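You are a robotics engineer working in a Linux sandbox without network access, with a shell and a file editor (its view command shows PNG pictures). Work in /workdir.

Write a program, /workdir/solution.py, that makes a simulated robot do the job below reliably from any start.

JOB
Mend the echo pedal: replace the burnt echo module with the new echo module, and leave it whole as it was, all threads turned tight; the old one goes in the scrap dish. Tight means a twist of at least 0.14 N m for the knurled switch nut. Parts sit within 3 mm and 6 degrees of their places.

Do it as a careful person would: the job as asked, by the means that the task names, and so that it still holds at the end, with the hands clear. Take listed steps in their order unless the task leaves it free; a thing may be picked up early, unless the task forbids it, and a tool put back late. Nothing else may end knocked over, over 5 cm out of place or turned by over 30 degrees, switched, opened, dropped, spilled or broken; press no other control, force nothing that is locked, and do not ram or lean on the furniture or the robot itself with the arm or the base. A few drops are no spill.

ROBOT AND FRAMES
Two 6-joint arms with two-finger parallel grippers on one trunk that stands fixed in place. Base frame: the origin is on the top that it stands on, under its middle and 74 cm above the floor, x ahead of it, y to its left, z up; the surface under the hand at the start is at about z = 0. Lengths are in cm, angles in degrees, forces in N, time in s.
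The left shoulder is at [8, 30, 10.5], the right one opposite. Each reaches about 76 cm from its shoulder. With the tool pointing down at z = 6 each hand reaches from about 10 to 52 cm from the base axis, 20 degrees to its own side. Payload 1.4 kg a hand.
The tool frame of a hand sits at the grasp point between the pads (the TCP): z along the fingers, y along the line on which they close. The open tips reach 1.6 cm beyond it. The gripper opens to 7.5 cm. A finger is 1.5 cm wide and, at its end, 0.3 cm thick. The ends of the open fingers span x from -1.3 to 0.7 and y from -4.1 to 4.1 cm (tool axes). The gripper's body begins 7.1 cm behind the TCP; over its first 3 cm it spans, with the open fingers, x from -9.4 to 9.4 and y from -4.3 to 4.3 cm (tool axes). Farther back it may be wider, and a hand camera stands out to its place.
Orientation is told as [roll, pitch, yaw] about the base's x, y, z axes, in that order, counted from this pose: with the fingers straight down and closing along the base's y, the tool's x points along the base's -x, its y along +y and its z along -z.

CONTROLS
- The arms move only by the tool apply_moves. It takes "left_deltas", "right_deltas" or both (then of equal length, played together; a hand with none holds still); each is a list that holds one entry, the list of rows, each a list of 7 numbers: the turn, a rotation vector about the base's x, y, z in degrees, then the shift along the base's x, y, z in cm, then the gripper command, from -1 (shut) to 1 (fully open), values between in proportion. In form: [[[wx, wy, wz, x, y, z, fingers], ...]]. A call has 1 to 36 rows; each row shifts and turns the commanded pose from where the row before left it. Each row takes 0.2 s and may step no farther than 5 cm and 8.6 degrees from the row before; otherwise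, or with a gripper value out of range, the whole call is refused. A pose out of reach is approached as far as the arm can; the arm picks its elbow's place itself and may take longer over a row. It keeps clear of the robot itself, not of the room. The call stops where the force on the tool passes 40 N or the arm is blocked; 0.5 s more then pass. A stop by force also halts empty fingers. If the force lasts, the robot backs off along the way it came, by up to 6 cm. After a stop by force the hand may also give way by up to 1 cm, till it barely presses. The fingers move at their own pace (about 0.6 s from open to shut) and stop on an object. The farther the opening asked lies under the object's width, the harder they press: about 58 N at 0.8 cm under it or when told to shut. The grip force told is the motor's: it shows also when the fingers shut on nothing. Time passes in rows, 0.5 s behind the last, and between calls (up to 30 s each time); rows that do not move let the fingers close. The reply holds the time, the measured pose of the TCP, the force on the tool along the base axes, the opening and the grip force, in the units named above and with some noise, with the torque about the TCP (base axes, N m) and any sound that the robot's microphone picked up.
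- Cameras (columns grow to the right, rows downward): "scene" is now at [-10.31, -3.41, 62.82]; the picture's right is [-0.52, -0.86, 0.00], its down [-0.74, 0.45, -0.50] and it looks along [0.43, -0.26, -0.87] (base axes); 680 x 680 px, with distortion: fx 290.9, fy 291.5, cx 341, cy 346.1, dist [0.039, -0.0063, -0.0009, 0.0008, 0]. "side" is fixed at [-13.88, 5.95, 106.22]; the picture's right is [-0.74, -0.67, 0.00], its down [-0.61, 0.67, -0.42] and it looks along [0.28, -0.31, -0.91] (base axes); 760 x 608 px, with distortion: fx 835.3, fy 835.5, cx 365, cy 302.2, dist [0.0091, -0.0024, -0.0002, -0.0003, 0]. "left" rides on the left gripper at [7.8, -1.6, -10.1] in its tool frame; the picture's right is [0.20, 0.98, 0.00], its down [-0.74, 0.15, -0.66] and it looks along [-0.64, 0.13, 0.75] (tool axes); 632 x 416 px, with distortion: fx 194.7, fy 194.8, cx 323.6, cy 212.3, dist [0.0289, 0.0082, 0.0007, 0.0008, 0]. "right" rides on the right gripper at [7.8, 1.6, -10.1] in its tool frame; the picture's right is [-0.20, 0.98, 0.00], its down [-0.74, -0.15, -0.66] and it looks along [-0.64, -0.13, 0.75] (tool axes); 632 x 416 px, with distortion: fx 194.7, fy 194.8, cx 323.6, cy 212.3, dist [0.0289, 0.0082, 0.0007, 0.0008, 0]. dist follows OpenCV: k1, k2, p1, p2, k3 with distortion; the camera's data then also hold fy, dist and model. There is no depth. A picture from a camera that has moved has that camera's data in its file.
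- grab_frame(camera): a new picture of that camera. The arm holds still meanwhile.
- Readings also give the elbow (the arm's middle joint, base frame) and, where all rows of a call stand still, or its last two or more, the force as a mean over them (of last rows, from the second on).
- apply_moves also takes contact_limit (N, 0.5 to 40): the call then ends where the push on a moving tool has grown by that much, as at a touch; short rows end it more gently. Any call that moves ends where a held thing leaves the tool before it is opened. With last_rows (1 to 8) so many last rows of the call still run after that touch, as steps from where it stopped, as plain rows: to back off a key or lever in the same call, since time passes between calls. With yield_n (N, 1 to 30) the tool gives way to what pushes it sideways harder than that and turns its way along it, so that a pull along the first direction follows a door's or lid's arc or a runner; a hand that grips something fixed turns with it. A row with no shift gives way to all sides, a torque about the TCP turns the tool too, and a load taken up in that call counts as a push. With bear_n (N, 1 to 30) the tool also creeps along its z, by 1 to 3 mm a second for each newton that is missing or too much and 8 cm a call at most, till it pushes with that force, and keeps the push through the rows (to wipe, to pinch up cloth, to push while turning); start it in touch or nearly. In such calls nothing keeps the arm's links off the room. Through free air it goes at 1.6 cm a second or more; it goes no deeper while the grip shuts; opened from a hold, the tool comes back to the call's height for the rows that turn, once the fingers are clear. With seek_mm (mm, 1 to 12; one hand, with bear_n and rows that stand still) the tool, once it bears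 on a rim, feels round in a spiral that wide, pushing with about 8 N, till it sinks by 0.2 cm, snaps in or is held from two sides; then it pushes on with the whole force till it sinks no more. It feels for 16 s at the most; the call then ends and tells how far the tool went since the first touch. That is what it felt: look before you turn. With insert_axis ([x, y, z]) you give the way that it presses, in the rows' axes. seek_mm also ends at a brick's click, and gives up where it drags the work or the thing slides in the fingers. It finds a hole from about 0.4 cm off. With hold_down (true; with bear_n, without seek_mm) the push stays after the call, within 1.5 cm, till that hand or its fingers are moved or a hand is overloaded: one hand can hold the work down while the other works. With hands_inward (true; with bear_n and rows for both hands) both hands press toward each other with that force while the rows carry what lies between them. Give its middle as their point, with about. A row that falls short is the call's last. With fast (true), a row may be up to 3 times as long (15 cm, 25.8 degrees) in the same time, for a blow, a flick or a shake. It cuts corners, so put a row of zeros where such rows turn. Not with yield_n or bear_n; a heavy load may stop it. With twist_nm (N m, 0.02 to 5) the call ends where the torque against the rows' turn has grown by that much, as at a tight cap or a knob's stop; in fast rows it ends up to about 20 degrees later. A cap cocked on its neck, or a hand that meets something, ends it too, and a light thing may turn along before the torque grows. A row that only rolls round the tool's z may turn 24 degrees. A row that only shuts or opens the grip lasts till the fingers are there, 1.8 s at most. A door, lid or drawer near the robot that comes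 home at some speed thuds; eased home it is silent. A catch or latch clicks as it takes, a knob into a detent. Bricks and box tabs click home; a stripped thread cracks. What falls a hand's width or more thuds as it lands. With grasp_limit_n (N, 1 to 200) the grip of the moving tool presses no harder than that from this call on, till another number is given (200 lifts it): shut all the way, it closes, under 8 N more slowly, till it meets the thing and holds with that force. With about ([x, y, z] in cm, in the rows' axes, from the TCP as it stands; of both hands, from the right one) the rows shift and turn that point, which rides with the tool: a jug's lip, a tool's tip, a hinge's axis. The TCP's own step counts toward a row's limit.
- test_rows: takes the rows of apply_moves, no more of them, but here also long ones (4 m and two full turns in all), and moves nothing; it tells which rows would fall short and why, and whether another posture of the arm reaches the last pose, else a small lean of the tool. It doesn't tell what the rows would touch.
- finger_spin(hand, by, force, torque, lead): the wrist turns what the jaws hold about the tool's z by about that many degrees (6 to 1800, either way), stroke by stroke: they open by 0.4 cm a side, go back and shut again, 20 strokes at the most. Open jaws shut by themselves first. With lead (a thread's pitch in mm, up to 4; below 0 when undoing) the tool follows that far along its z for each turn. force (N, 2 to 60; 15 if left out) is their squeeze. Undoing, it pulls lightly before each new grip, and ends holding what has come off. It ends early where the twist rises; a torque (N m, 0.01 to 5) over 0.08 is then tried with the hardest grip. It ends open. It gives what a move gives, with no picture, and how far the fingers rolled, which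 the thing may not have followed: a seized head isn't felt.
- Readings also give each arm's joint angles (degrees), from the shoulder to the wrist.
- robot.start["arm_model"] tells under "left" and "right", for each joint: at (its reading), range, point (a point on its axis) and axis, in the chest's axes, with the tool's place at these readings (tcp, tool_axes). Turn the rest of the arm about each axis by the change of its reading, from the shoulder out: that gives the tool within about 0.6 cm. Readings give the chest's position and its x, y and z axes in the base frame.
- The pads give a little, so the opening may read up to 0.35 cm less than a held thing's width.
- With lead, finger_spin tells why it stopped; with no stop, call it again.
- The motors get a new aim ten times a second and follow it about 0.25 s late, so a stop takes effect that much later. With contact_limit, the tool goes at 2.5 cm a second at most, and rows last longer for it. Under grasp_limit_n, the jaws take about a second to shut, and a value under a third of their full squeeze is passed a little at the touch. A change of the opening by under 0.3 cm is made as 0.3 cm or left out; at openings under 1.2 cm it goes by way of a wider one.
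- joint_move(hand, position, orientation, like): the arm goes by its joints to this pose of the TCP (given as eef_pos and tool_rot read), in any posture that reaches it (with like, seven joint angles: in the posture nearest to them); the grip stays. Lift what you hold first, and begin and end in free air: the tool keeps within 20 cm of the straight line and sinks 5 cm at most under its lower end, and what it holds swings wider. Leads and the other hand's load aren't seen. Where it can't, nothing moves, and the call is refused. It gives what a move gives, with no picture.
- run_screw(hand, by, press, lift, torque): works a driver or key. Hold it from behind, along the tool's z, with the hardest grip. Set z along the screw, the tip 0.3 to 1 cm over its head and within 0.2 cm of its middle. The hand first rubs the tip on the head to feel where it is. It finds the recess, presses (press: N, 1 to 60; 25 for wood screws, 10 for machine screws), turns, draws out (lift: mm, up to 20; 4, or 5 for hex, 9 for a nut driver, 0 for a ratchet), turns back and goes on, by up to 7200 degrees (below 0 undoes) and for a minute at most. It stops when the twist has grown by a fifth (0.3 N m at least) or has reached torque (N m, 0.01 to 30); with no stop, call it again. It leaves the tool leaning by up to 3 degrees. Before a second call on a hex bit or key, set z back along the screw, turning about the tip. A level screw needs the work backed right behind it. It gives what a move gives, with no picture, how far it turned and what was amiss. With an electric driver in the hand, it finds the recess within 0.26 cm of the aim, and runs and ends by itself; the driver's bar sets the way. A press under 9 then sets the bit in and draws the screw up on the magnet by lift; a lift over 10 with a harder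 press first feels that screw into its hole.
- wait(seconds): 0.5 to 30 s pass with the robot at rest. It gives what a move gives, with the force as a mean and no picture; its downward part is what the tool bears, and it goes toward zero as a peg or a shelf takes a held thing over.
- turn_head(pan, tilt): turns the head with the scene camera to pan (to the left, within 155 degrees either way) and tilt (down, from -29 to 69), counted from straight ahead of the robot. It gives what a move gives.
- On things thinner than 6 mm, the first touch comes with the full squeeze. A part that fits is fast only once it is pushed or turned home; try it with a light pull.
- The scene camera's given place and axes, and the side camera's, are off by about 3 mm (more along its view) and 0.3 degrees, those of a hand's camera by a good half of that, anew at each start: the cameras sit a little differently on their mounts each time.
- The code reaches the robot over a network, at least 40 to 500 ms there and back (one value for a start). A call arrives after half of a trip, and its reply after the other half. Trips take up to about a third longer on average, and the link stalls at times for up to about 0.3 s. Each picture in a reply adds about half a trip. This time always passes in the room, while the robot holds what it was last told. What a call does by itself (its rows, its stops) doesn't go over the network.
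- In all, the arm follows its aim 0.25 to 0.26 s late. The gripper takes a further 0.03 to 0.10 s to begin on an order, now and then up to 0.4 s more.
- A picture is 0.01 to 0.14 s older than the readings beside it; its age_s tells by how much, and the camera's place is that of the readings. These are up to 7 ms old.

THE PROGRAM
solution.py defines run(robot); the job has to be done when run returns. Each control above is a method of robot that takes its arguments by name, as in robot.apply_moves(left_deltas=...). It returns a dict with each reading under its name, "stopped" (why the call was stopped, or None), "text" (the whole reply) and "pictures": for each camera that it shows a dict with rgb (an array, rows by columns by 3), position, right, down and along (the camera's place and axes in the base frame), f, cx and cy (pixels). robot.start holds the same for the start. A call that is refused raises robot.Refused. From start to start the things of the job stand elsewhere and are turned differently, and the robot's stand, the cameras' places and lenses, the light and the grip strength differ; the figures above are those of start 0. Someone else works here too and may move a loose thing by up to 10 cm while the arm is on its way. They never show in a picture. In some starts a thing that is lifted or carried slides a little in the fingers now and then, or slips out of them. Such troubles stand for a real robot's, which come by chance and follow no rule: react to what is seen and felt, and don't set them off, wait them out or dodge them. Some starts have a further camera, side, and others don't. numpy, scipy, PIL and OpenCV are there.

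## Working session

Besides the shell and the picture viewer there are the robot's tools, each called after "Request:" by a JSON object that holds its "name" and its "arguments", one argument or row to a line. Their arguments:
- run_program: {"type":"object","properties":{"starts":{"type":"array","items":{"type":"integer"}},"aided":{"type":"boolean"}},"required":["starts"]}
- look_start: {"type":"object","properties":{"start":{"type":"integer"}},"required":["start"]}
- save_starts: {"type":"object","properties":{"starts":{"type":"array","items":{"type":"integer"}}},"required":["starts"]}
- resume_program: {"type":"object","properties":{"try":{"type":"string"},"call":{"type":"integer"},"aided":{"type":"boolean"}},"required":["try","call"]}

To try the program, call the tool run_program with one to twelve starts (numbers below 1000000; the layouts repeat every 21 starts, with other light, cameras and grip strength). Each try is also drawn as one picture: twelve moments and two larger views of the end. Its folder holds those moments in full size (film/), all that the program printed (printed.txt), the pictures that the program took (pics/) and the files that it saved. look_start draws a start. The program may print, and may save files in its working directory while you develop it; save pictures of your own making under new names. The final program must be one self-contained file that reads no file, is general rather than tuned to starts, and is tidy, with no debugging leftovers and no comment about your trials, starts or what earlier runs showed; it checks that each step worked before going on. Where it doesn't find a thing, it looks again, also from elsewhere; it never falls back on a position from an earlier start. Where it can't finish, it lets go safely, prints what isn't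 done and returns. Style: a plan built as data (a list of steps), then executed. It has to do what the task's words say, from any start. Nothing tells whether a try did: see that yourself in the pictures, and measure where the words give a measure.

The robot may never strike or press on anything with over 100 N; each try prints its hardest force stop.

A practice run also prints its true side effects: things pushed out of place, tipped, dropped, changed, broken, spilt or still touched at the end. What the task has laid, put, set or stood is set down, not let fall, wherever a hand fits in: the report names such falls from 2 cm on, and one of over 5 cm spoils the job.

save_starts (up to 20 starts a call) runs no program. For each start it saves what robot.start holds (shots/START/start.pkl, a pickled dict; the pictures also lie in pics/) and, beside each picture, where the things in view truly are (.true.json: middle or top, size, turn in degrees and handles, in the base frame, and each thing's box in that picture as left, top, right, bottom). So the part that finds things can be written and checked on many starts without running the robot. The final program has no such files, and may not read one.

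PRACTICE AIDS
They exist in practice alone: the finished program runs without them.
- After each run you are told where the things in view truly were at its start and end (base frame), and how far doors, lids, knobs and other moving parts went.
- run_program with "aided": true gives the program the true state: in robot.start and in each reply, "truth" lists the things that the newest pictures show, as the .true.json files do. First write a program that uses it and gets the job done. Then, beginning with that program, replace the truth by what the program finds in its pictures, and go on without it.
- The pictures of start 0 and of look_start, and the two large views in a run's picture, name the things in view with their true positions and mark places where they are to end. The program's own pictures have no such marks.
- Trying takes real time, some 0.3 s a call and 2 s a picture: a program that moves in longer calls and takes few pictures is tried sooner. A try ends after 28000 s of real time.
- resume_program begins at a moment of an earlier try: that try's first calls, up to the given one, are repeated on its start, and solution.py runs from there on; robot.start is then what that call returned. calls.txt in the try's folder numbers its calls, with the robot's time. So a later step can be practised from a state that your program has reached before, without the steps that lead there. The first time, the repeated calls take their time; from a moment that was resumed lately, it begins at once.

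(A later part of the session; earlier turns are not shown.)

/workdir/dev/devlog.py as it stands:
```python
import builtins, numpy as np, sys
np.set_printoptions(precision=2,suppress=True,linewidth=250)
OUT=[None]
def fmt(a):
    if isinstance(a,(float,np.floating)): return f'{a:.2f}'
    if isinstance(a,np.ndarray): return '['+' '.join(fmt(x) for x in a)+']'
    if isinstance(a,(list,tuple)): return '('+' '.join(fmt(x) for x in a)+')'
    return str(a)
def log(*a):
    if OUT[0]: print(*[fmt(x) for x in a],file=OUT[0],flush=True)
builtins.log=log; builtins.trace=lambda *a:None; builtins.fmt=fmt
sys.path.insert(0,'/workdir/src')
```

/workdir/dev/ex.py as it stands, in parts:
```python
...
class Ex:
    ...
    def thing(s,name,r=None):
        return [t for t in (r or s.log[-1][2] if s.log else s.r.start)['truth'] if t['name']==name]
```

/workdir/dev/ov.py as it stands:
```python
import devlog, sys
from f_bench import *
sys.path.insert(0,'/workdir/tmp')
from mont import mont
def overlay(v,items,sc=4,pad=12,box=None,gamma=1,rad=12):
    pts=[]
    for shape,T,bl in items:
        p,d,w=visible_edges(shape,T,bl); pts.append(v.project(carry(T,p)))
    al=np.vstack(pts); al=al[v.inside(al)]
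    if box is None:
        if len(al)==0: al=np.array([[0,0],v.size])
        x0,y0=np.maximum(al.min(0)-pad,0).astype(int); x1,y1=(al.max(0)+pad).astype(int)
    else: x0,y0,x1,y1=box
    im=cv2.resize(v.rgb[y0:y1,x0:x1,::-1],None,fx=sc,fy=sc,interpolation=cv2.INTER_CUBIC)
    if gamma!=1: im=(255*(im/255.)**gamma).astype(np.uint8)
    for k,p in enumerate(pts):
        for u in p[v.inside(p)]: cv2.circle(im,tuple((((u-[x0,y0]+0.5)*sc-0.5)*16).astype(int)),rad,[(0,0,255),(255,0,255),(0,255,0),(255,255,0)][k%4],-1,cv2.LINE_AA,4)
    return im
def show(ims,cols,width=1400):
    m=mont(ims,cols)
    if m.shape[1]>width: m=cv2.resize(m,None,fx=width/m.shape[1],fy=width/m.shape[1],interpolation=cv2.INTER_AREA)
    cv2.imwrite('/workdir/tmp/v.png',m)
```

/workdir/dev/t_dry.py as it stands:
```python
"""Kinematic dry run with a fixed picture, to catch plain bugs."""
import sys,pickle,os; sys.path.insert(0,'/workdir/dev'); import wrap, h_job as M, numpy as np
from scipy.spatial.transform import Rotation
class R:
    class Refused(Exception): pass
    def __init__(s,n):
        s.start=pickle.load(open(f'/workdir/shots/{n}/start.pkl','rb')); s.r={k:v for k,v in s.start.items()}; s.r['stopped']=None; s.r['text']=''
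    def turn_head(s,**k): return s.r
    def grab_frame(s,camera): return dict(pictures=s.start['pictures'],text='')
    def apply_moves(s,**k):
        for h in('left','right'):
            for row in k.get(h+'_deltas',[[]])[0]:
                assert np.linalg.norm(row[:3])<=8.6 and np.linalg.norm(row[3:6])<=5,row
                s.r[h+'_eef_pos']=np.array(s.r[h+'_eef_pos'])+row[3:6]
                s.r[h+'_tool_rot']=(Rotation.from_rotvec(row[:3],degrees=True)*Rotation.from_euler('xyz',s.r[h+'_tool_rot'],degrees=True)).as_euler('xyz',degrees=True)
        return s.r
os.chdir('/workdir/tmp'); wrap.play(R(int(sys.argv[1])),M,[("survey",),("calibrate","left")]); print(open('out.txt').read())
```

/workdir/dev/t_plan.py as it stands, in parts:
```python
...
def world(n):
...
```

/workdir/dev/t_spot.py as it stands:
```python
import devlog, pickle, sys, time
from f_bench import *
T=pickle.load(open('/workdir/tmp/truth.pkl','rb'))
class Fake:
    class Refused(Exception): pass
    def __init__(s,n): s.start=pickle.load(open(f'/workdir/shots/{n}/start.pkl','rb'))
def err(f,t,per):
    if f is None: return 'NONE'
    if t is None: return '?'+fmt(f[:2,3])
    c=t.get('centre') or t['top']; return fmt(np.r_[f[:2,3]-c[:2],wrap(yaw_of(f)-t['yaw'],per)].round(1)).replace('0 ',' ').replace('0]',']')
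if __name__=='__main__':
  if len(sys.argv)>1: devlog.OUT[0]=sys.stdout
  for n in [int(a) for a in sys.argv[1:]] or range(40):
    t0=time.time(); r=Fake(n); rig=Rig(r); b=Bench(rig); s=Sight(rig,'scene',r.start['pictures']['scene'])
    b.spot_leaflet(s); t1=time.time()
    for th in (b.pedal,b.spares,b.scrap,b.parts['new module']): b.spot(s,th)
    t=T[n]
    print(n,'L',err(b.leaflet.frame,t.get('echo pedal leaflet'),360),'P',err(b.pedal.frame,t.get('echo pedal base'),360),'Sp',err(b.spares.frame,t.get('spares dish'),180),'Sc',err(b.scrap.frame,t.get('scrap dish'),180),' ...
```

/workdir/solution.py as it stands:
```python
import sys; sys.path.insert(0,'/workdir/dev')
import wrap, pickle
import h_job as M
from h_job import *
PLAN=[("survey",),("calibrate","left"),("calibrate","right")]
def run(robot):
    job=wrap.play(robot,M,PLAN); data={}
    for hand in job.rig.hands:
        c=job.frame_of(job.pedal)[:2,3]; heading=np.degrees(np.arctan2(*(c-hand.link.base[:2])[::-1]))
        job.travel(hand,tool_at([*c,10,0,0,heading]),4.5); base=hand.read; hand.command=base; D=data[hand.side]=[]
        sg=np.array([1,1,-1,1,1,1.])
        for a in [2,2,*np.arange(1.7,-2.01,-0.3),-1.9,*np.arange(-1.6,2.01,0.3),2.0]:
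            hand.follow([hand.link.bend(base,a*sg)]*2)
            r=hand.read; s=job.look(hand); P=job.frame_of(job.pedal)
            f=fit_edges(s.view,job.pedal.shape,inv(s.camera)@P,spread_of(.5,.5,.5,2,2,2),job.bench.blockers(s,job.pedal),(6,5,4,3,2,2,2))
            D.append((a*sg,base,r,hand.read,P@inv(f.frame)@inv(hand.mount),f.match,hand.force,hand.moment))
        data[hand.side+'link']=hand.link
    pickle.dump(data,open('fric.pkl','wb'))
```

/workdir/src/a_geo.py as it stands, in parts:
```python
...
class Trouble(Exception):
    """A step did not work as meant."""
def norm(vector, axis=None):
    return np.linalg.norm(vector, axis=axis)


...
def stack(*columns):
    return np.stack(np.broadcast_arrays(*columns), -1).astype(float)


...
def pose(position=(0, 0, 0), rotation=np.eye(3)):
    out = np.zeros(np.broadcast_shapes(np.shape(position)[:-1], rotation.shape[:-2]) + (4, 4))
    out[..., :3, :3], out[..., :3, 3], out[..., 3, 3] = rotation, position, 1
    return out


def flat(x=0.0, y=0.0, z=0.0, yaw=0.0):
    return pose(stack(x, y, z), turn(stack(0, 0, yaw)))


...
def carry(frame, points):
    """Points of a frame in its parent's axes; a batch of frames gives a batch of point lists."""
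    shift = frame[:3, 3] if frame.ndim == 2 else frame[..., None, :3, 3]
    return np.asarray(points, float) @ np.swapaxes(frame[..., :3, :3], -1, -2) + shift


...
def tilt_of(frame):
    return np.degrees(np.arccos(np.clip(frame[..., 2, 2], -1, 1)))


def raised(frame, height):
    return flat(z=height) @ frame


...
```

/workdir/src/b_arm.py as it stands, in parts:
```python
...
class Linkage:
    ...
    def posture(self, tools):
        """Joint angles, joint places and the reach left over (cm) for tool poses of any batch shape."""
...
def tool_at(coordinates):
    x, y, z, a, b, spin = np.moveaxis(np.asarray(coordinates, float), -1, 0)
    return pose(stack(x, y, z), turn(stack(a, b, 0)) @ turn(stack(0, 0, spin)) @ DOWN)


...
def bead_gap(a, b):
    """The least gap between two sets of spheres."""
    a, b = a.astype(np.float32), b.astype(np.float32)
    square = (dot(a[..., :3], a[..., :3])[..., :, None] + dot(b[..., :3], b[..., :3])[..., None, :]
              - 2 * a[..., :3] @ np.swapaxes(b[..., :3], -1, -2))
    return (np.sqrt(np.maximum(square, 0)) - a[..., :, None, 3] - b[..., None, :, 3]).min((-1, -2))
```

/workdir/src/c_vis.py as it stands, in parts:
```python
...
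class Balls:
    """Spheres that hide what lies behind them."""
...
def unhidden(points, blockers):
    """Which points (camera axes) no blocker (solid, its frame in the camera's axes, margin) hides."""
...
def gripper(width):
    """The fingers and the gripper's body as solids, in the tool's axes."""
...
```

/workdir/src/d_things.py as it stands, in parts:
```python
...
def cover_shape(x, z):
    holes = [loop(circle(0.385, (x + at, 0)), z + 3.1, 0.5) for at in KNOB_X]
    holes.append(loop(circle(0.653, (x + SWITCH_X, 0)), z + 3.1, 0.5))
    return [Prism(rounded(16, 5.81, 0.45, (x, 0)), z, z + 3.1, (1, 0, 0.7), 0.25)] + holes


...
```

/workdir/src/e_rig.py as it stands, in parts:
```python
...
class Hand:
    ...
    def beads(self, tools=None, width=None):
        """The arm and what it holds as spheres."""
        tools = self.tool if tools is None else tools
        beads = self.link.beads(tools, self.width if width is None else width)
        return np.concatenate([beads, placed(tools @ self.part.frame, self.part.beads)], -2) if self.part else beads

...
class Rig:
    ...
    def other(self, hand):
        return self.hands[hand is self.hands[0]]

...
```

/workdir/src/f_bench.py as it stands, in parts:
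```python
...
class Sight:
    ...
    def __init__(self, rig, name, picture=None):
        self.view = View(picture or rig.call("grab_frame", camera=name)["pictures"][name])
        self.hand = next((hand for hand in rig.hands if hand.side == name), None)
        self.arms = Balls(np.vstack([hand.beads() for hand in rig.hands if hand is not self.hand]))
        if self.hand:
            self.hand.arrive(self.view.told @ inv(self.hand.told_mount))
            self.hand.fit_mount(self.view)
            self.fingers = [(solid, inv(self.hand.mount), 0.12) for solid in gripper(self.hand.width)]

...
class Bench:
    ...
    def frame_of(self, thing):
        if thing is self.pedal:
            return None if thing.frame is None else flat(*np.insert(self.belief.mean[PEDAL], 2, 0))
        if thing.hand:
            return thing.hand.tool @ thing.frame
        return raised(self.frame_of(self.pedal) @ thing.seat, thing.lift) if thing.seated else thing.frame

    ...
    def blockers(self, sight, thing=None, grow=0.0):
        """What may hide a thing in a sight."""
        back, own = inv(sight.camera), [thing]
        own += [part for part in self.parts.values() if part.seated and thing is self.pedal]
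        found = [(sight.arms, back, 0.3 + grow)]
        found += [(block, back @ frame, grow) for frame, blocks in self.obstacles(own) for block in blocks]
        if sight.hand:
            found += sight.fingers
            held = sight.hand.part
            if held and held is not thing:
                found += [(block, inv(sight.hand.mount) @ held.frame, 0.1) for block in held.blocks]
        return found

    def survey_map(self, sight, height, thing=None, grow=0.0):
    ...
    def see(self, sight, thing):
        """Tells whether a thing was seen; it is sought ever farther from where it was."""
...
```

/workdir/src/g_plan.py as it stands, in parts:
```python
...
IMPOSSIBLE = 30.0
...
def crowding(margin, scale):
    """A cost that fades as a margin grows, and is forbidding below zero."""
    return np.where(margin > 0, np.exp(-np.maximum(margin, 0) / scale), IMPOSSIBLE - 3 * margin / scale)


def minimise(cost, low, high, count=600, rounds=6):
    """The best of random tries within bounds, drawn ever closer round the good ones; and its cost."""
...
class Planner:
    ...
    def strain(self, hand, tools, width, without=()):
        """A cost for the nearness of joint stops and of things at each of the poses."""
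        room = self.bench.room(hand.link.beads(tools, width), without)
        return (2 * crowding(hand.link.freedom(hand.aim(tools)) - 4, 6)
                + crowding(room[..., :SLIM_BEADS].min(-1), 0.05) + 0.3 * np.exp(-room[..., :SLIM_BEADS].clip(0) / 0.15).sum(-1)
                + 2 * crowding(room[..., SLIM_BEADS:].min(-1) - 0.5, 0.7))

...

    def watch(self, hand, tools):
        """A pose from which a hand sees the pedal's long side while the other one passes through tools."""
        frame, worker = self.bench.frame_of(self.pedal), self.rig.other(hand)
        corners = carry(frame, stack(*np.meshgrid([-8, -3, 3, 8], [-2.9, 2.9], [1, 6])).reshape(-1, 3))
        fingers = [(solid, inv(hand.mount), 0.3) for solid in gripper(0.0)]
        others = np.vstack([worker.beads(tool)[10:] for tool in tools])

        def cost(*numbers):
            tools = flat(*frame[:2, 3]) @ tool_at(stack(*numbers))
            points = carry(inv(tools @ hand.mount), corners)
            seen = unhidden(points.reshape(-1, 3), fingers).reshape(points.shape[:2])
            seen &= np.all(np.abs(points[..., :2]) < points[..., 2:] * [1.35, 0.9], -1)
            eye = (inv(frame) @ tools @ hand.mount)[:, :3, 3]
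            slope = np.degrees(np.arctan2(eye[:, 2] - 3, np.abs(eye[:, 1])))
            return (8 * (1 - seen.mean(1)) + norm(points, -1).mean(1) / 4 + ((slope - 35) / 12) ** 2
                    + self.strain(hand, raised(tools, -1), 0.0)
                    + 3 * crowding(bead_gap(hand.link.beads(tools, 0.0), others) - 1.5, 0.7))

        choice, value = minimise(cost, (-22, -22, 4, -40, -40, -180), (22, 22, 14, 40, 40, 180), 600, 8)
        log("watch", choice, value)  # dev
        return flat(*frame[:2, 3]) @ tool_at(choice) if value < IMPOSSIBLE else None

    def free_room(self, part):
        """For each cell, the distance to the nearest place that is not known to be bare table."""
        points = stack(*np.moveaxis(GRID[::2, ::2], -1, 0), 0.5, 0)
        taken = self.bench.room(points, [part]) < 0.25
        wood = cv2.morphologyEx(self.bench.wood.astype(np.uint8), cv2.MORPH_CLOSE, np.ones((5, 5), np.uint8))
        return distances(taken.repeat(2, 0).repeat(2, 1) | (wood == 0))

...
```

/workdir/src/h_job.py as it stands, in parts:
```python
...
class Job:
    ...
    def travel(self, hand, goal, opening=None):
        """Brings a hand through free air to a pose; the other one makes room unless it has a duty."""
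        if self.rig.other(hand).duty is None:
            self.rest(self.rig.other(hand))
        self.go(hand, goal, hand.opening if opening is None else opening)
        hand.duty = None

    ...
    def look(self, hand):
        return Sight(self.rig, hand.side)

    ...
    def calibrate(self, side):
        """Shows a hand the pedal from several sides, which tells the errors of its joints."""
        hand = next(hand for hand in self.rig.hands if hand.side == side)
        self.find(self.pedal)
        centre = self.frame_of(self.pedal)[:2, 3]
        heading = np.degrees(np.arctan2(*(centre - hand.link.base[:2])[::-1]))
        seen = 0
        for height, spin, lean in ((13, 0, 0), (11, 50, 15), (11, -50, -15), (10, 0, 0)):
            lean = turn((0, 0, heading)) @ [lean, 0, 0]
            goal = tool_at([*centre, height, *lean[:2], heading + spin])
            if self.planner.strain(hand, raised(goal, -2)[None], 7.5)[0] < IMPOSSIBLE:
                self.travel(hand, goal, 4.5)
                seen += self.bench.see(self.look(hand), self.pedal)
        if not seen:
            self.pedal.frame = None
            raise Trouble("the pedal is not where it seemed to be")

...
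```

Request:
{"name": "run_program", "arguments": {
  "starts": [8,2,33,45],
  "aided": true
}}

```text
start 8: the program crashed; ended at 0 s after 0 calls; force stops 0; side effects: none; picture: runs/022_start8/film.png
truly, at the start (base frame, cm): echo pedal base middle [24.3, -7.7, 2.7], turned -77.0 degrees; echo pedal cover middle [24.3, -7.6, 2.2], turned -77.0 degrees; new echo module middle [14.2, 10.8, 1.3], turned -95.0 degrees; knurled switch nut middle [25.8, -13.8, 4.1], turned -77.0 degrees; pedal knob middle [22.9, -1.6, 4.6], turned -77.0 degrees; pedal knob middle [23.6, -4.7, 4.6], turned -77.0 degrees; pedal knob middle [24.4, -7.8, 4.6], turned -77.0 degrees; scrap dish top [22.5, -40.2, 0.4], turned -106.0 degrees; patch lead middle [34.7, 33.7, 0.7]; power plug middle [46.7, 31.6, 0.9], turned -90.0 degrees; power plug middle [46.7, 35.6, 0.9], turned -90.0 degrees; power plug middle [46.7, 38.8, 0.9], turned -90.0 degrees; patch lead middle [34.7, 40.9, 0.7]; patch plug middle [24.8, 31.6, 1.1], turned -90.0 degrees; patch lead tray middle [31.2, 40.8, 0.5], turned -90.0 degrees; power plug middle [46.7, 42.8, 0.9], turned -90.0 degrees
truly, at the end (base frame, cm): echo pedal base middle [24.3, -7.7, 2.7], turned -77.0 degrees; echo pedal cover middle [24.3, -7.6, 2.2], turned -77.0 degrees; new echo module middle [14.2, 10.8, 1.3], turned -95.0 degrees; knurled switch nut middle [25.8, -13.8, 4.1], turned -77.0 degrees; pedal knob middle [22.9, -1.6, 4.6], turned -77.0 degrees; pedal knob middle [23.6, -4.7, 4.6], turned -77.0 degrees; pedal knob middle [24.4, -7.8, 4.6], turned -77.0 degrees; scrap dish top [22.5, -40.2, 0.4], turned -106.0 degrees; patch lead middle [34.7, 33.7, 0.7]; power plug middle [46.7, 31.6, 0.9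], turned -90.0 degrees; power plug middle [46.7, 35.6, 0.9], turned -90.0 degrees; power plug middle [46.7, 38.8, 0.9], turned -90.0 degrees; patch lead middle [34.7, 40.9, 0.7]; patch plug middle [24.8, 31.6, 1.1], turned -90.0 degrees; patch lead tray middle [31.2, 40.8, 0.5], turned -90.0 degrees; power plug middle [46.7, 42.8, 0.9], turned -90.0 degrees
Traceback (most recent call last):
  File "solution.py", line 7, in run
    job=wrap.play(robot,M,PLAN); data={}
        ^^^^^^^^^
AttributeError: 'function' object has no attribute 'play'

start 2: the program crashed; ended at 0 s after 0 calls; force stops 0; side effects: none; picture: runs/022_start2/film.png
truly, at the start (base frame, cm): echo pedal base middle [19.8, 11.9, 2.7], turned -31.0 degrees; echo pedal cover middle [19.8, 11.9, 2.2], turned -31.0 degrees; new echo module middle [18.6, 34.6, 1.3], turned -90.0 degrees; knurled switch nut middle [25.2, 8.7, 4.1], turned -31.0 degrees; pedal knob middle [14.4, 15.1, 4.6], turned -31.0 degrees; pedal knob middle [17.2, 13.4, 4.6], turned -31.0 degrees; pedal knob middle [19.9, 11.8, 4.6], turned -31.0 degrees; scrap dish top [14.9, -11.0, 0.4], turned -68.0 degrees; blue tour t-shirt middle [34.1, -43.7, 4.6], its own corners (two of the hem, then the upper outer ends) [[38.4, -33.8, 0.2], [36.5, -37.0, 0.2], [30.2, -34.0, 3.1], [31.5, -34.1, 0.4]], the middle of its top edge [32.0, -49.5, 7.9], 12% lying open; spares dish middle [19.0, 34.6, 0.7], turned -90.0 degrees; echo pedal leaflet middle [41.2, 4.0, 13.3], turned -95.0 degrees; patch plug middle [24.8, 56.6, 1.1], turned -90.0 degrees; masking tape roll middle [68.0, -28.0, 1.0], turned -90.0 degrees; patch lead middle [34.7, 58.7, 0.7]; scrap dish middle [14.9, -11.0, 0.7], turned -68.0 degrees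; patch plug middle [24.8, 60.6, 1.1], turned -90.0 degrees
truly, at the end (base frame, cm): echo pedal base middle [19.8, 11.9, 2.7], turned -31.0 degrees; echo pedal cover middle [19.8, 11.9, 2.2], turned -31.0 degrees; new echo module middle [18.6, 34.6, 1.3], turned -90.0 degrees; knurled switch nut middle [25.2, 8.7, 4.1], turned -31.0 degrees; pedal knob middle [14.4, 15.1, 4.6], turned -31.0 degrees; pedal knob middle [17.2, 13.4, 4.6], turned -31.0 degrees; pedal knob middle [19.9, 11.8, 4.6], turned -31.0 degrees; scrap dish top [14.9, -11.0, 0.4], turned -68.0 degrees; blue tour t-shirt middle [34.1, -43.7, 4.6], its own corners (two of the hem, then the upper outer ends) [[38.4, -33.8, 0.2], [36.5, -37.0, 0.2], [30.2, -34.0, 3.1], [31.5, -34.1, 0.4]], the middle of its top edge [32.0, -49.5, 7.9], 12% lying open; spares dish middle [19.0, 34.6, 0.7], turned -90.0 degrees; echo pedal leaflet middle [41.2, 4.0, 13.3], turned -95.0 degrees; patch plug middle [24.8, 56.6, 1.1], turned -90.0 degrees; masking tape roll middle [68.0, -28.0, 1.0], turned -90.0 degrees; patch lead middle [34.7, 58.7, 0.7]; scrap dish middle [14.9, -11.0, 0.7], turned -68.0 degrees; patch plug middle [24.8, 60.6, 1.1], turned -90.0 degrees
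Traceback (most recent call last):
  File "solution.py", line 7, in run
    job=wrap.play(robot,M,PLAN); data={}
        ^^^^^^^^^
AttributeError: 'function' object has no attribute 'play'

start 33: the program crashed; ended at 0 s after 0 calls; force stops 0; side effects: none; picture: runs/022_start33/film.png
truly, at the start (base frame, cm): echo pedal base middle [20.5, -10.8, 2.7], turned -134.0 degrees; echo pedal cover middle [20.5, -10.8, 2.2], turned -134.0 degrees; new echo module middle [14.9, 17.4, 1.3], turned -86.0 degrees; knurled switch nut middle [16.1, -15.3, 4.1], turned -134.0 degrees; pedal knob middle [24.8, -6.4, 4.6], turned -134.0 degrees; pedal knob middle [22.6, -8.7, 4.6], turned -134.0 degrees; pedal knob middle [20.4, -11.0, 4.6], turned -134.0 degrees; scrap dish top [22.1, -31.2, 0.4], turned -105.0 degrees; scrap dish middle [22.1, -31.2, 0.7], turned -105.0 degrees; power plug middle [46.7, 41.6, 0.9], turned -90.0 degrees; patch lead middle [34.7, 43.7, 0.7]; power plug middle [46.7, 45.6, 0.9], turned -90.0 degrees; patch plug middle [24.8, 41.6, 1.1], turned -90.0 degrees; power plug middle [46.7, 48.8, 0.9], turned -90.0 degrees; patch plug middle [24.8, 45.6, 1.1], turned -90.0 degrees; patch lead middle [34.7, 50.9, 0.7]
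truly, at the end (base frame, cm): echo pedal base middle [20.5, -10.8, 2.7], turned -134.0 degrees; echo pedal cover middle [20.5, -10.8, 2.2], turned -134.0 degrees; new echo module middle [14.9, 17.4, 1.3], turned -86.0 degrees; knurled switch nut middle [16.1, -15.3, 4.1], turned -134.0 degrees; pedal knob middle [24.8, -6.4, 4.6], turned -134.0 degrees; pedal knob middle [22.6, -8.7, 4.6], turned -134.0 degrees; pedal knob middle [20.4, -11.0, 4.6], turned -134.0 degrees; scrap dish top [22.1, -31.2, 0.4], turned -105.0 degrees; scrap dish middle [22.1, -31.2, 0.7], turned -105.0 degrees; power plug middle [46.7, 41.6, 0.9], turned -90.0 degrees; patch lead middle [34.7, 43.7, 0.7]; power plug middle [46.7, 45.6, 0.9], turned -90.0 degrees; patch plug middle [24.8, 41.6, 1.1], turned -90.0 degrees; power plug middle [46.7, 48.8, 0.9], turned -90.0 degrees; patch plug middle [24.8, 45.6, 1.1], turned -90.0 degrees; patch lead middle [34.7, 50.9, 0.7]
Traceback (most recent call last):
  File "solution.py", line 7, in run
    job=wrap.play(robot,M,PLAN); data={}
        ^^^^^^^^^
AttributeError: 'function' object has no attribute 'play'

start 45: the program crashed; ended at 0 s after 0 calls; force stops 0; side effects: none; picture: runs/022_start45/film.png
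truly, at the start (base frame, cm): echo pedal base middle [23.1, -16.6, 2.7], turned -70.0 degrees; echo pedal cover middle [23.1, -16.6, 2.2], turned -70.0 degrees; new echo module middle [18.5, 0.1, 1.3], turned -96.0 degrees; knurled switch nut middle [25.2, -22.6, 4.1], turned -70.0 degrees; pedal knob middle [21.0, -10.8, 4.6], turned -70.0 degrees; pedal knob middle [22.1, -13.8, 4.6], turned -70.0 degrees; pedal knob middle [23.2, -16.8, 4.6], turned -70.0 degrees; scrap dish top [14.4, -45.7, 0.4], turned -74.0 degrees; patch lead middle [34.7, 30.9, 0.7]; power plug middle [46.7, 28.8, 0.9], turned -90.0 degrees; echo pedal leaflet middle [43.5, -28.9, 13.3], turned -80.0 degrees; power plug middle [46.7, 32.8, 0.9], turned -90.0 degrees; power plug middle [46.7, 25.6, 0.9], turned -90.0 degrees; patch lead middle [34.7, 23.7, 0.7]; power plug middle [46.7, 36.0, 0.9], turned -90.0 degrees; patch lead tray middle [31.2, 30.8, 0.5], turned -90.0 degrees
truly, at the end (base frame, cm): echo pedal base middle [23.1, -16.6, 2.7], turned -70.0 degrees; echo pedal cover middle [23.1, -16.6, 2.2], turned -70.0 degrees; new echo module middle [18.5, 0.1, 1.3], turned -96.0 degrees; knurled switch nut middle [25.2, -22.6, 4.1], turned -70.0 degrees; pedal knob middle [21.0, -10.8, 4.6], turned -70.0 degrees; pedal knob middle [22.1, -13.8, 4.6], turned -70.0 degrees; pedal knob middle [23.2, -16.8, 4.6], turned -70.0 degrees; scrap dish top [14.4, -45.7, 0.4], turned -74.0 degrees; patch lead middle [34.7, 30.9, 0.7]; power plug middle [46.7, 28.8, 0.9], turned -90.0 degrees; echo pedal leaflet middle [43.5, -28.9, 13.3], turned -80.0 degrees; power plug middle [46.7, 32.8, 0.9], turned -90.0 degrees; power plug middle [46.7, 25.6, 0.9], turned -90.0 degrees; patch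 lead middle [34.7, 23.7, 0.7]; power plug middle [46.7, 36.0, 0.9], turned -90.0 degrees; patch lead tray middle [31.2, 30.8, 0.5], turned -90.0 degrees
Traceback (most recent call last):
  File "solution.py", line 7, in run
    job=wrap.play(robot,M,PLAN); data={}
        ^^^^^^^^^
AttributeError: 'function' object has no attribute 'play'
```

```bash
cd /workdir; mv dev/wrap.py dev/devrun.py; sed -i 's/import wrap, /import devrun, /; s/wrap\.play/devrun.play/' solution.py dev/t_dry.py; python -c "import solution"; grep -n "devrun" solution.py dev/t_dry.py | cut -c1-100
```

```text
solution.py:2:import devrun, pickle
solution.py:7:    job=devrun.play(robot,M,PLAN); data={}
dev/t_dry.py:2:import sys,pickle,os; sys.path.insert(0,'/workdir/dev'); import devrun, h_job as M, n
dev/t_dry.py:17:os.chdir('/workdir/tmp'); devrun.play(R(int(sys.argv[1])),M,[("survey",),("calibrate
```

Request:
{"name": "run_program", "arguments": {
  "starts": [2,33,45],
  "aided": true
}}

```text
start 2: the program crashed; ended at 30 s after 14 calls; force stops 0; side effects: none; picture: runs/023_start2/film.png
truly, at the start (base frame, cm): echo pedal base middle [19.8, 11.9, 2.7], turned -31.0 degrees; echo pedal cover middle [19.8, 11.9, 2.2], turned -31.0 degrees; new echo module middle [18.6, 34.6, 1.3], turned -90.0 degrees; knurled switch nut middle [25.2, 8.7, 4.1], turned -31.0 degrees; pedal knob middle [14.4, 15.1, 4.6], turned -31.0 degrees; pedal knob middle [17.2, 13.4, 4.6], turned -31.0 degrees; pedal knob middle [19.9, 11.8, 4.6], turned -31.0 degrees; scrap dish top [14.9, -11.0, 0.4], turned -68.0 degrees; blue tour t-shirt middle [34.1, -43.7, 4.6], its own corners (two of the hem, then the upper outer ends) [[38.4, -33.8, 0.2], [36.5, -37.0, 0.2], [30.2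, -34.0, 3.1], [31.5, -34.1, 0.4]], the middle of its top edge [32.0, -49.5, 7.9], 12% lying open; spares dish middle [19.0, 34.6, 0.7], turned -90.0 degrees; echo pedal leaflet middle [41.2, 4.0, 13.3], turned -95.0 degrees; patch plug middle [24.8, 56.6, 1.1], turned -90.0 degrees; masking tape roll middle [68.0, -28.0, 1.0], turned -90.0 degrees; patch lead middle [34.7, 58.7, 0.7]; scrap dish middle [14.9, -11.0, 0.7], turned -68.0 degrees; patch plug middle [24.8, 60.6, 1.1], turned -90.0 degrees
truly, at the end (base frame, cm): echo pedal base middle [19.8, 11.9, 2.7], turned -31.0 degrees; echo pedal cover middle [19.8, 11.9, 2.2], turned -31.0 degrees; new echo module middle [18.6, 34.6, 1.3], turned -90.0 degrees; knurled switch nut middle [25.2, 8.7, 4.1], turned -31.0 degrees; pedal knob middle [14.4, 15.1, 4.6], turned -31.0 degrees; pedal knob middle [17.2, 13.4, 4.6], turned -31.0 degrees; pedal knob middle [19.9, 11.8, 4.6], turned -31.0 degrees; scrap dish top [14.9, -11.0, 0.4], turned -68.0 degrees; blue tour t-shirt middle [34.1, -43.6, 4.6], its own corners (two of the hem, then the upper outer ends) [[38.4, -33.8, 0.2], [36.5, -37.0, 0.2], [30.2, -34.0, 3.1], [31.5, -34.1, 0.4]], the middle of its top edge [32.0, -49.5, 7.9], 12% lying open; echo pedal leaflet middle [41.2, 4.0, 13.3], turned -95.0 degrees; spares dish middle [19.0, 34.6, 0.7], turned -90.0 degrees; scrap dish middle [14.9, -11.0, 0.7], turned -68.0 degrees
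FAILED 2 calibrate ['right'] Trouble('the pedal is not where it seemed to be')
Traceback (most recent call last):
  File "solution.py", line 9, in run
    c=job.frame_of(job.pedal)[:2,3]; heading=np.degrees(np.arctan2(*(c-hand.link.base[:2])[::-1]))
      ~~~~~~~~~~~~~~~~~~~~~~~^^^^^^
TypeError: 'NoneType' object is not subscriptable

start 33: the program crashed; ended at 13 s after 6 calls; force stops 0; side effects: none; picture: runs/023_start33/film.png
truly, at the start (base frame, cm): echo pedal base middle [20.5, -10.8, 2.7], turned -134.0 degrees; echo pedal cover middle [20.5, -10.8, 2.2], turned -134.0 degrees; new echo module middle [14.9, 17.4, 1.3], turned -86.0 degrees; knurled switch nut middle [16.1, -15.3, 4.1], turned -134.0 degrees; pedal knob middle [24.8, -6.4, 4.6], turned -134.0 degrees; pedal knob middle [22.6, -8.7, 4.6], turned -134.0 degrees; pedal knob middle [20.4, -11.0, 4.6], turned -134.0 degrees; scrap dish top [22.1, -31.2, 0.4], turned -105.0 degrees; scrap dish middle [22.1, -31.2, 0.7], turned -105.0 degrees; power plug middle [46.7, 41.6, 0.9], turned -90.0 degrees; patch lead middle [34.7, 43.7, 0.7]; power plug middle [46.7, 45.6, 0.9], turned -90.0 degrees; patch plug middle [24.8, 41.6, 1.1], turned -90.0 degrees; power plug middle [46.7, 48.8, 0.9], turned -90.0 degrees; patch plug middle [24.8, 45.6, 1.1], turned -90.0 degrees; patch lead middle [34.7, 50.9, 0.7]
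truly, at the end (base frame, cm): echo pedal base middle [20.5, -10.8, 2.7], turned -134.0 degrees; echo pedal cover middle [20.5, -10.8, 2.2], turned -134.0 degrees; new echo module middle [14.9, 17.4, 1.3], turned -86.0 degrees; knurled switch nut middle [16.1, -15.3, 4.1], turned -134.0 degrees; pedal knob middle [24.8, -6.4, 4.6], turned -134.0 degrees; pedal knob middle [22.6, -8.7, 4.6], turned -134.0 degrees; pedal knob middle [20.4, -11.0, 4.6], turned -134.0 degrees; scrap dish top [22.1, -31.2, 0.4], turned -105.0 degrees; patch plug middle [24.8, 45.6, 1.1], turned -90.0 degrees; patch plug middle [24.8, 41.6, 1.1], turned -90.0 degrees; patch plug middle [24.8, 48.8, 1.1], turned -90.0 degrees; patch plug middle [24.8, 52.8, 1.1], turned -90.0 degrees; patch plug middle [24.8, 56.0, 1.1], turned -90.0 degrees; scrap dish middle [22.1, -31.2, 0.7], turned -105.0 degrees; patch lead tray middle [31.2, 50.8, 0.5], turned -90.0 degrees; patch lead middle [34.7, 43.7, 0.7]
FAILED 1 calibrate ['left'] Trouble('the pedal is not where it seemed to be')
Traceback (most recent call last):
  File "solution.py", line 9, in run
    c=job.frame_of(job.pedal)[:2,3]; heading=np.degrees(np.arctan2(*(c-hand.link.base[:2])[::-1]))
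      ~~~~~~~~~~~~~~~~~~~~~~~^^^^^^
TypeError: 'NoneType' object is not subscriptable

start 45: the program crashed; ended at 20 s after 13 calls; force stops 0; side effects: none; picture: runs/023_start45/film.png
truly, at the start (base frame, cm): echo pedal base middle [23.1, -16.6, 2.7], turned -70.0 degrees; echo pedal cover middle [23.1, -16.6, 2.2], turned -70.0 degrees; new echo module middle [18.5, 0.1, 1.3], turned -96.0 degrees; knurled switch nut middle [25.2, -22.6, 4.1], turned -70.0 degrees; pedal knob middle [21.0, -10.8, 4.6], turned -70.0 degrees; pedal knob middle [22.1, -13.8, 4.6], turned -70.0 degrees; pedal knob middle [23.2, -16.8, 4.6], turned -70.0 degrees; scrap dish top [14.4, -45.7, 0.4], turned -74.0 degrees; patch lead middle [34.7, 30.9, 0.7]; power plug middle [46.7, 28.8, 0.9], turned -90.0 degrees; echo pedal leaflet middle [43.5, -28.9, 13.3], turned -80.0 degrees; power plug middle [46.7, 32.8, 0.9], turned -90.0 degrees; power plug middle [46.7, 25.6, 0.9], turned -90.0 degrees; patch lead middle [34.7, 23.7, 0.7]; power plug middle [46.7, 36.0, 0.9], turned -90.0 degrees; patch lead tray middle [31.2, 30.8, 0.5], turned -90.0 degrees
truly, at the end (base frame, cm): echo pedal base middle [23.1, -16.6, 2.7], turned -70.0 degrees; echo pedal cover middle [23.1, -16.6, 2.2], turned -70.0 degrees; new echo module middle [18.5, 0.1, 1.3], turned -96.0 degrees; knurled switch nut middle [25.2, -22.6, 4.1], turned -70.0 degrees; pedal knob middle [21.0, -10.8, 4.6], turned -70.0 degrees; pedal knob middle [22.1, -13.8, 4.6], turned -70.0 degrees; pedal knob middle [23.2, -16.8, 4.6], turned -70.0 degrees; scrap dish top [14.4, -45.7, 0.4], turned -74.0 degrees; patch plug middle [24.8, 40.0, 1.1], turned -90.0 degrees; patch plug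 middle [24.8, 36.0, 1.1], turned -90.0 degrees; patch plug middle [24.8, 32.8, 1.1], turned -90.0 degrees; patch plug middle [24.8, 28.8, 1.1], turned -90.0 degrees; patch lead middle [34.7, 38.1, 0.7]; echo pedal leaflet middle [43.5, -28.9, 13.3], turned -80.0 degrees; scrap dish middle [14.4, -45.7, 0.7], turned -74.0 degrees; patch lead tray middle [31.2, 30.8, 0.5], turned -90.0 degrees
FAILED 1 calibrate ['left'] Trouble('the pedal is not where it seemed to be')
Traceback (most recent call last):
  File "solution.py", line 9, in run
    c=job.frame_of(job.pedal)[:2,3]; heading=np.degrees(np.arctan2(*(c-hand.link.base[:2])[::-1]))
      ~~~~~~~~~~~~~~~~~~~~~~~^^^^^^
TypeError: 'NoneType' object is not subscriptable
```

```bash
cd /workdir; python - <<'E'
p='src/g_plan.py'; s=open(p).read()
a=s.index('    def watch(self'); b=s.index('    def free_room(self')
s=s[:a]+'''    def viewpoint(self, hand, thing, width, liking):
        """A pose from which a hand's camera sees a thing from near by. liking: a further cost of the tool's
        poses and the camera's places in the thing's axes."""
        frame = self.bench.frame_of(thing)
        corners = carry(frame, stack(*np.meshgrid([-3, -1, 1, 3], [-3, 3], [1, 9])).reshape(-1, 3) * thing.size / 6)
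        fingers = [(solid, inv(hand.mount), 0.3) for solid in gripper(width)]

        def cost(*numbers):
            tools = flat(*frame[:2, 3]) @ tool_at(stack(*numbers))
            points = carry(inv(tools @ hand.mount), corners)
            seen = unhidden(points.reshape(-1, 3), fingers).reshape(points.shape[:2])
            seen &= np.all(np.abs(points[..., :2]) < points[..., 2:] * [1.35, 0.9], -1)
            return (8 * (1 - seen.mean(1)) + norm(points, -1).mean(1) / 4 + self.strain(hand, raised(tools, -1), width)
                    + liking(tools, (inv(frame) @ tools @ hand.mount)[:, :3, 3]))

        choice, value = minimise(cost, (-22, -22, 4, -40, -40, -180), (22, 22, 14, 40, 40, 180), 500, 8)
        log("viewpoint", hand.side, choice, value)  # dev
        if value > IMPOSSIBLE:
            raise Trouble(f"the {hand.side} hand cannot get a view of the {thing.name}")
        return flat(*frame[:2, 3]) @ tool_at(choice)

    def overlook(self, hand, thing, roll):
        """A view from well above, with the wrist near a roll."""
        def liking(tools, eyes):
            room = self.bench.room(hand.link.beads(tools, 4.5)).min(-1)
            return (((hand.link.posture(tools)["q"][:, 5] - roll) / 20) ** 2 + (tilt_of(tools @ pose(rotation=DOWN)) / 20) ** 2
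                    + norm(tools[:, :2, 3] - self.bench.frame_of(thing)[:2, 3], 1) / 5 + crowding(room - 3.0, 0.3))

        return self.viewpoint(hand, thing, 4.5, liking)

    def watch(self, hand, tools):
        """A view of the pedal's long side while the other hand passes through tools."""
        others = np.vstack([self.rig.other(hand).beads(tool)[10:] for tool in tools])

        def liking(tools, eyes):
            slope = np.degrees(np.arctan2(eyes[:, 2] - 3, np.abs(eyes[:, 1])))
            return ((slope - 33) / 10) ** 2 + 3 * crowding(bead_gap(hand.link.beads(tools, 0.0), others) - 1.5, 0.7)

        return self.viewpoint(hand, self.pedal, 0.0, liking)

'''+s[b:]
open(p,'w').write(s)
p='src/h_job.py'; s=open(p).read()
a=s.index('        centre = self.frame_of(self.pedal)[:2, 3]'); b=s.index('        if not seen:')
s=s[:a]+'''        seen = 0
        for roll in (0, 55, -55):
            self.travel(hand, self.planner.overlook(hand, self.pedal, roll), 4.5)
            seen += self.bench.see(self.look(hand), self.pedal)
'''+s[b:]
open(p,'w').write(s)
E
cd dev; cat > t_view.py <<'E'
from t_plan import *
for n in range(21):
    rig,b,pl=world(n); out=[]
    class O:
        def write(s,x): out.append(x)
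        def flush(s): pass
    devlog.OUT[0]=O(); t0=time.time()
    for h in rig.hands:
        for roll in (0,55,-55):
            try: pl.overlook(h,b.pedal,roll)
            except Trouble as e: pass
    L=''.join(out).splitlines(); devlog.OUT[0]=None
    print(n,[l.split()[-1] for l in L],round(time.time()-t0,1), L[0][15:] )
E
python t_view.py | tr -d "'"; python tr.py 21 443 442 -f
```

```text
0 [9.48, 9.00, 8.52, 5.42, 5.81, 5.94] 2.0 [0.55 5.99 10.09 -28.87 -5.24 -65.36] 9.48
1 [5.69, 6.90, 5.69, 6.10, 5.53, 5.36] 2.1 [0.16 -0.21 10.67 -14.39 -2.41 -74.63] 5.69
2 [5.76, 5.53, 5.44, 5.78, 6.81, 6.36] 2.0 [-1.47 -0.59 10.53 1.20 -3.61 -65.92] 5.76
3 [7.55, 7.04, 6.60, 5.38, 5.41, 6.18] 2.1 [-1.75 3.58 11.66 -18.52 -5.20 -72.42] 7.55
4 [8.15, 7.42, 7.63, 5.45, 5.82, 5.36] 2.2 [-1.17 4.66 10.62 -21.49 -2.71 -73.03] 8.15
5 [7.09, 7.37, 6.56, 5.36, 5.38, 6.32] 2.0 [0.03 1.72 11.12 -19.20 -8.27 -60.33] 7.09
6 [5.41, 6.79, 5.73, 6.42, 5.35, 5.66] 2.1 [0.05 -0.03 11.11 -7.38 -2.56 -58.13] 5.41
7 [5.53, 6.72, 5.50, 6.89, 5.61, 5.88] 2.2 [-0.58 0.39 10.80 -3.65 -3.61 -64.24] 5.53
8 [6.31, 5.76, 5.67, 5.48, 5.57, 5.97] 2.1 [0.19 2.37 10.79 -8.21 -3.37 -54.23] 6.31
9 [5.33, 5.98, 5.49, 6.27, 5.78, 6.67] 2.1 [-0.10 -0.17 10.48 -0.26 -2.25 -56.56] 5.33
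10 [7.74, 6.47, 6.20, 5.51, 5.51, 5.75] 2.1 [-1.44 2.80 11.92 -16.68 2.23 -81.73] 7.74
11 [6.11, 5.61, 5.36, 5.85, 5.54, 6.67] 2.2 [-1.09 0.31 10.70 -4.63 -1.35 -65.72] 6.11
12 [5.66, 6.61, 6.54, 6.38, 5.36, 5.42] 2.0 [0.04 -0.07 10.40 -12.58 -5.60 -71.42] 5.66
13 [5.65, 5.89, 5.71, 5.94, 5.34, 5.77] 2.1 [-0.13 0.68 10.51 -7.69 -1.25 -74.51] 5.65
14 [8.23, 7.58, 7.27, 5.38, 5.48, 5.79] 2.0 [0.70 4.99 10.23 -20.84 -9.27 -64.94] 8.23
15 [6.75, 6.10, 5.94, 5.33, 6.23, 6.04] 2.1 [-0.63 1.81 10.36 -10.35 -7.44 -73.51] 6.75
16 [5.55, 5.64, 5.60, 7.22, 6.31, 6.25] 2.2 [0.22 -0.73 11.42 -1.99 -6.35 -45.43] 5.55
17 [5.75, 6.85, 6.14, 6.19, 5.47, 5.32] 2.1 [0.20 -0.15 10.79 -14.75 -1.28 -71.25] 5.75
18 [5.51, 6.55, 5.74, 6.06, 5.38, 5.37] 2.1 [0.10 -0.18 10.59 -9.99 -2.31 -75.24] 5.51
19 [5.49, 5.73, 5.58, 6.39, 5.79, 6.18] 1.9 [-0.03 -0.10 10.95 -9.31 1.47 -43.18] 5.49
20 [8.26, 7.37, 7.36, 5.44, 6.19, 5.53] 2.1 [-0.48 3.45 10.19 -23.23 -5.42 -70.97] 8.26
```

View /workdir/tmp/v.png

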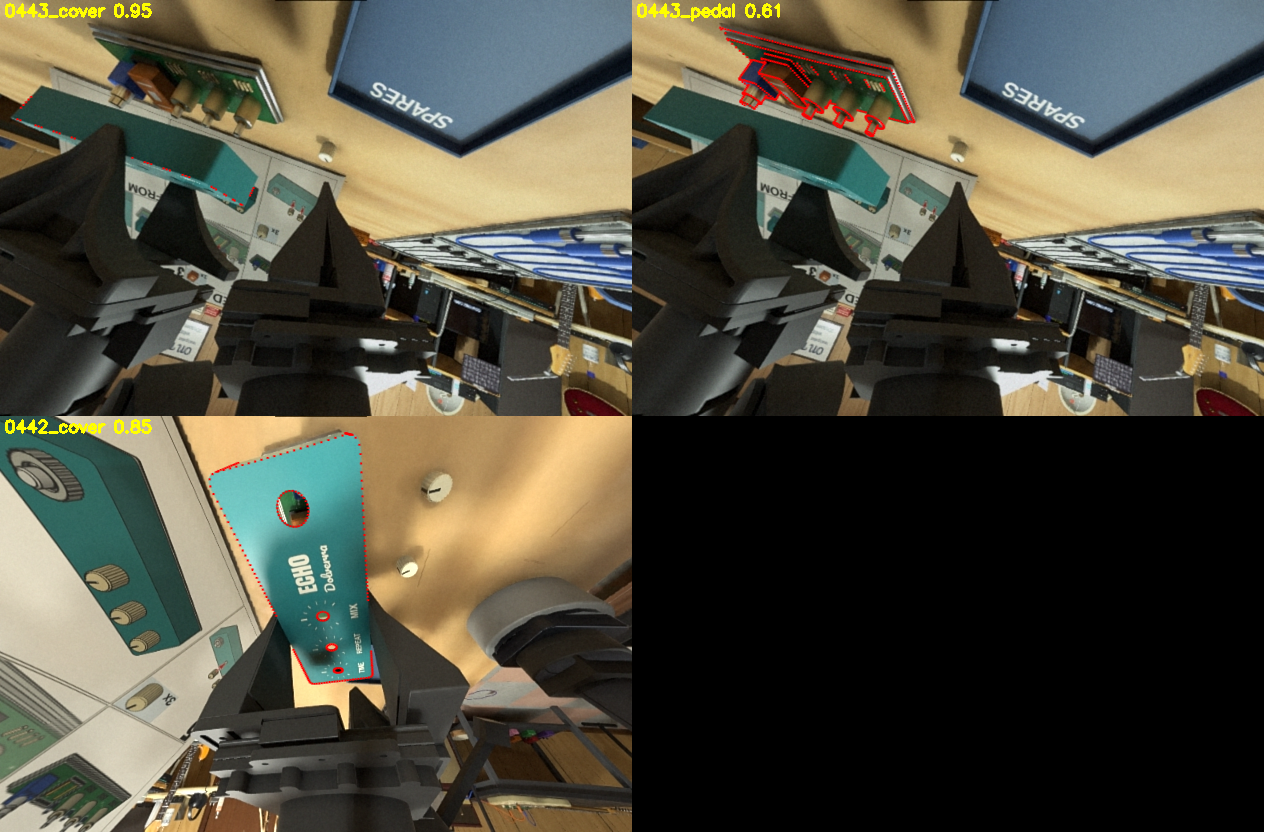

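```bash
cd /workdir; python - <<'E'
p='src/f_bench.py'; s=open(p).read()
s=s.replace("Balls(np.vstack([hand.beads() for hand in rig.hands if hand is not self.hand]))","Balls(np.vstack([hand.link.beads(hand.tool, hand.width) for hand in rig.hands if hand is not self.hand]))")
s=s.replace('''        if sight.hand:
            found += sight.fingers
            held = sight.hand.part
            if held and held is not thing:
                found += [(block, inv(sight.hand.mount) @ held.frame, 0.1) for block in held.blocks]
        return found
''','''        for held in [part for part in self.parts.values() if part.hand and part is not thing]:
            found += [(block, back @ self.frame_of(held), 0.1) for block in held.blocks]
        return found + (sight.fingers if sight.hand else [])
''')
open(p,'w').write(s)
p='src/d_things.py'; s=open(p).read()
s=s.replace("z, z + 3.1, (1, 0, 0.7), 0.25)]","z, z + 3.1, (1, 0 if z else 0.7, 0.7), 0.25)]")
open(p,'w').write(s)
p='solution.py'; s=open(p).read()
s=s.replace("job.travel(hand,tool_at([*c,10,0,0,heading]),4.5)","job.travel(hand,job.planner.overlook(hand,job.pedal,0),4.5)")
open(p,'w').write(s)
E
python -c "import solution"
```

```text
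(no output)
```

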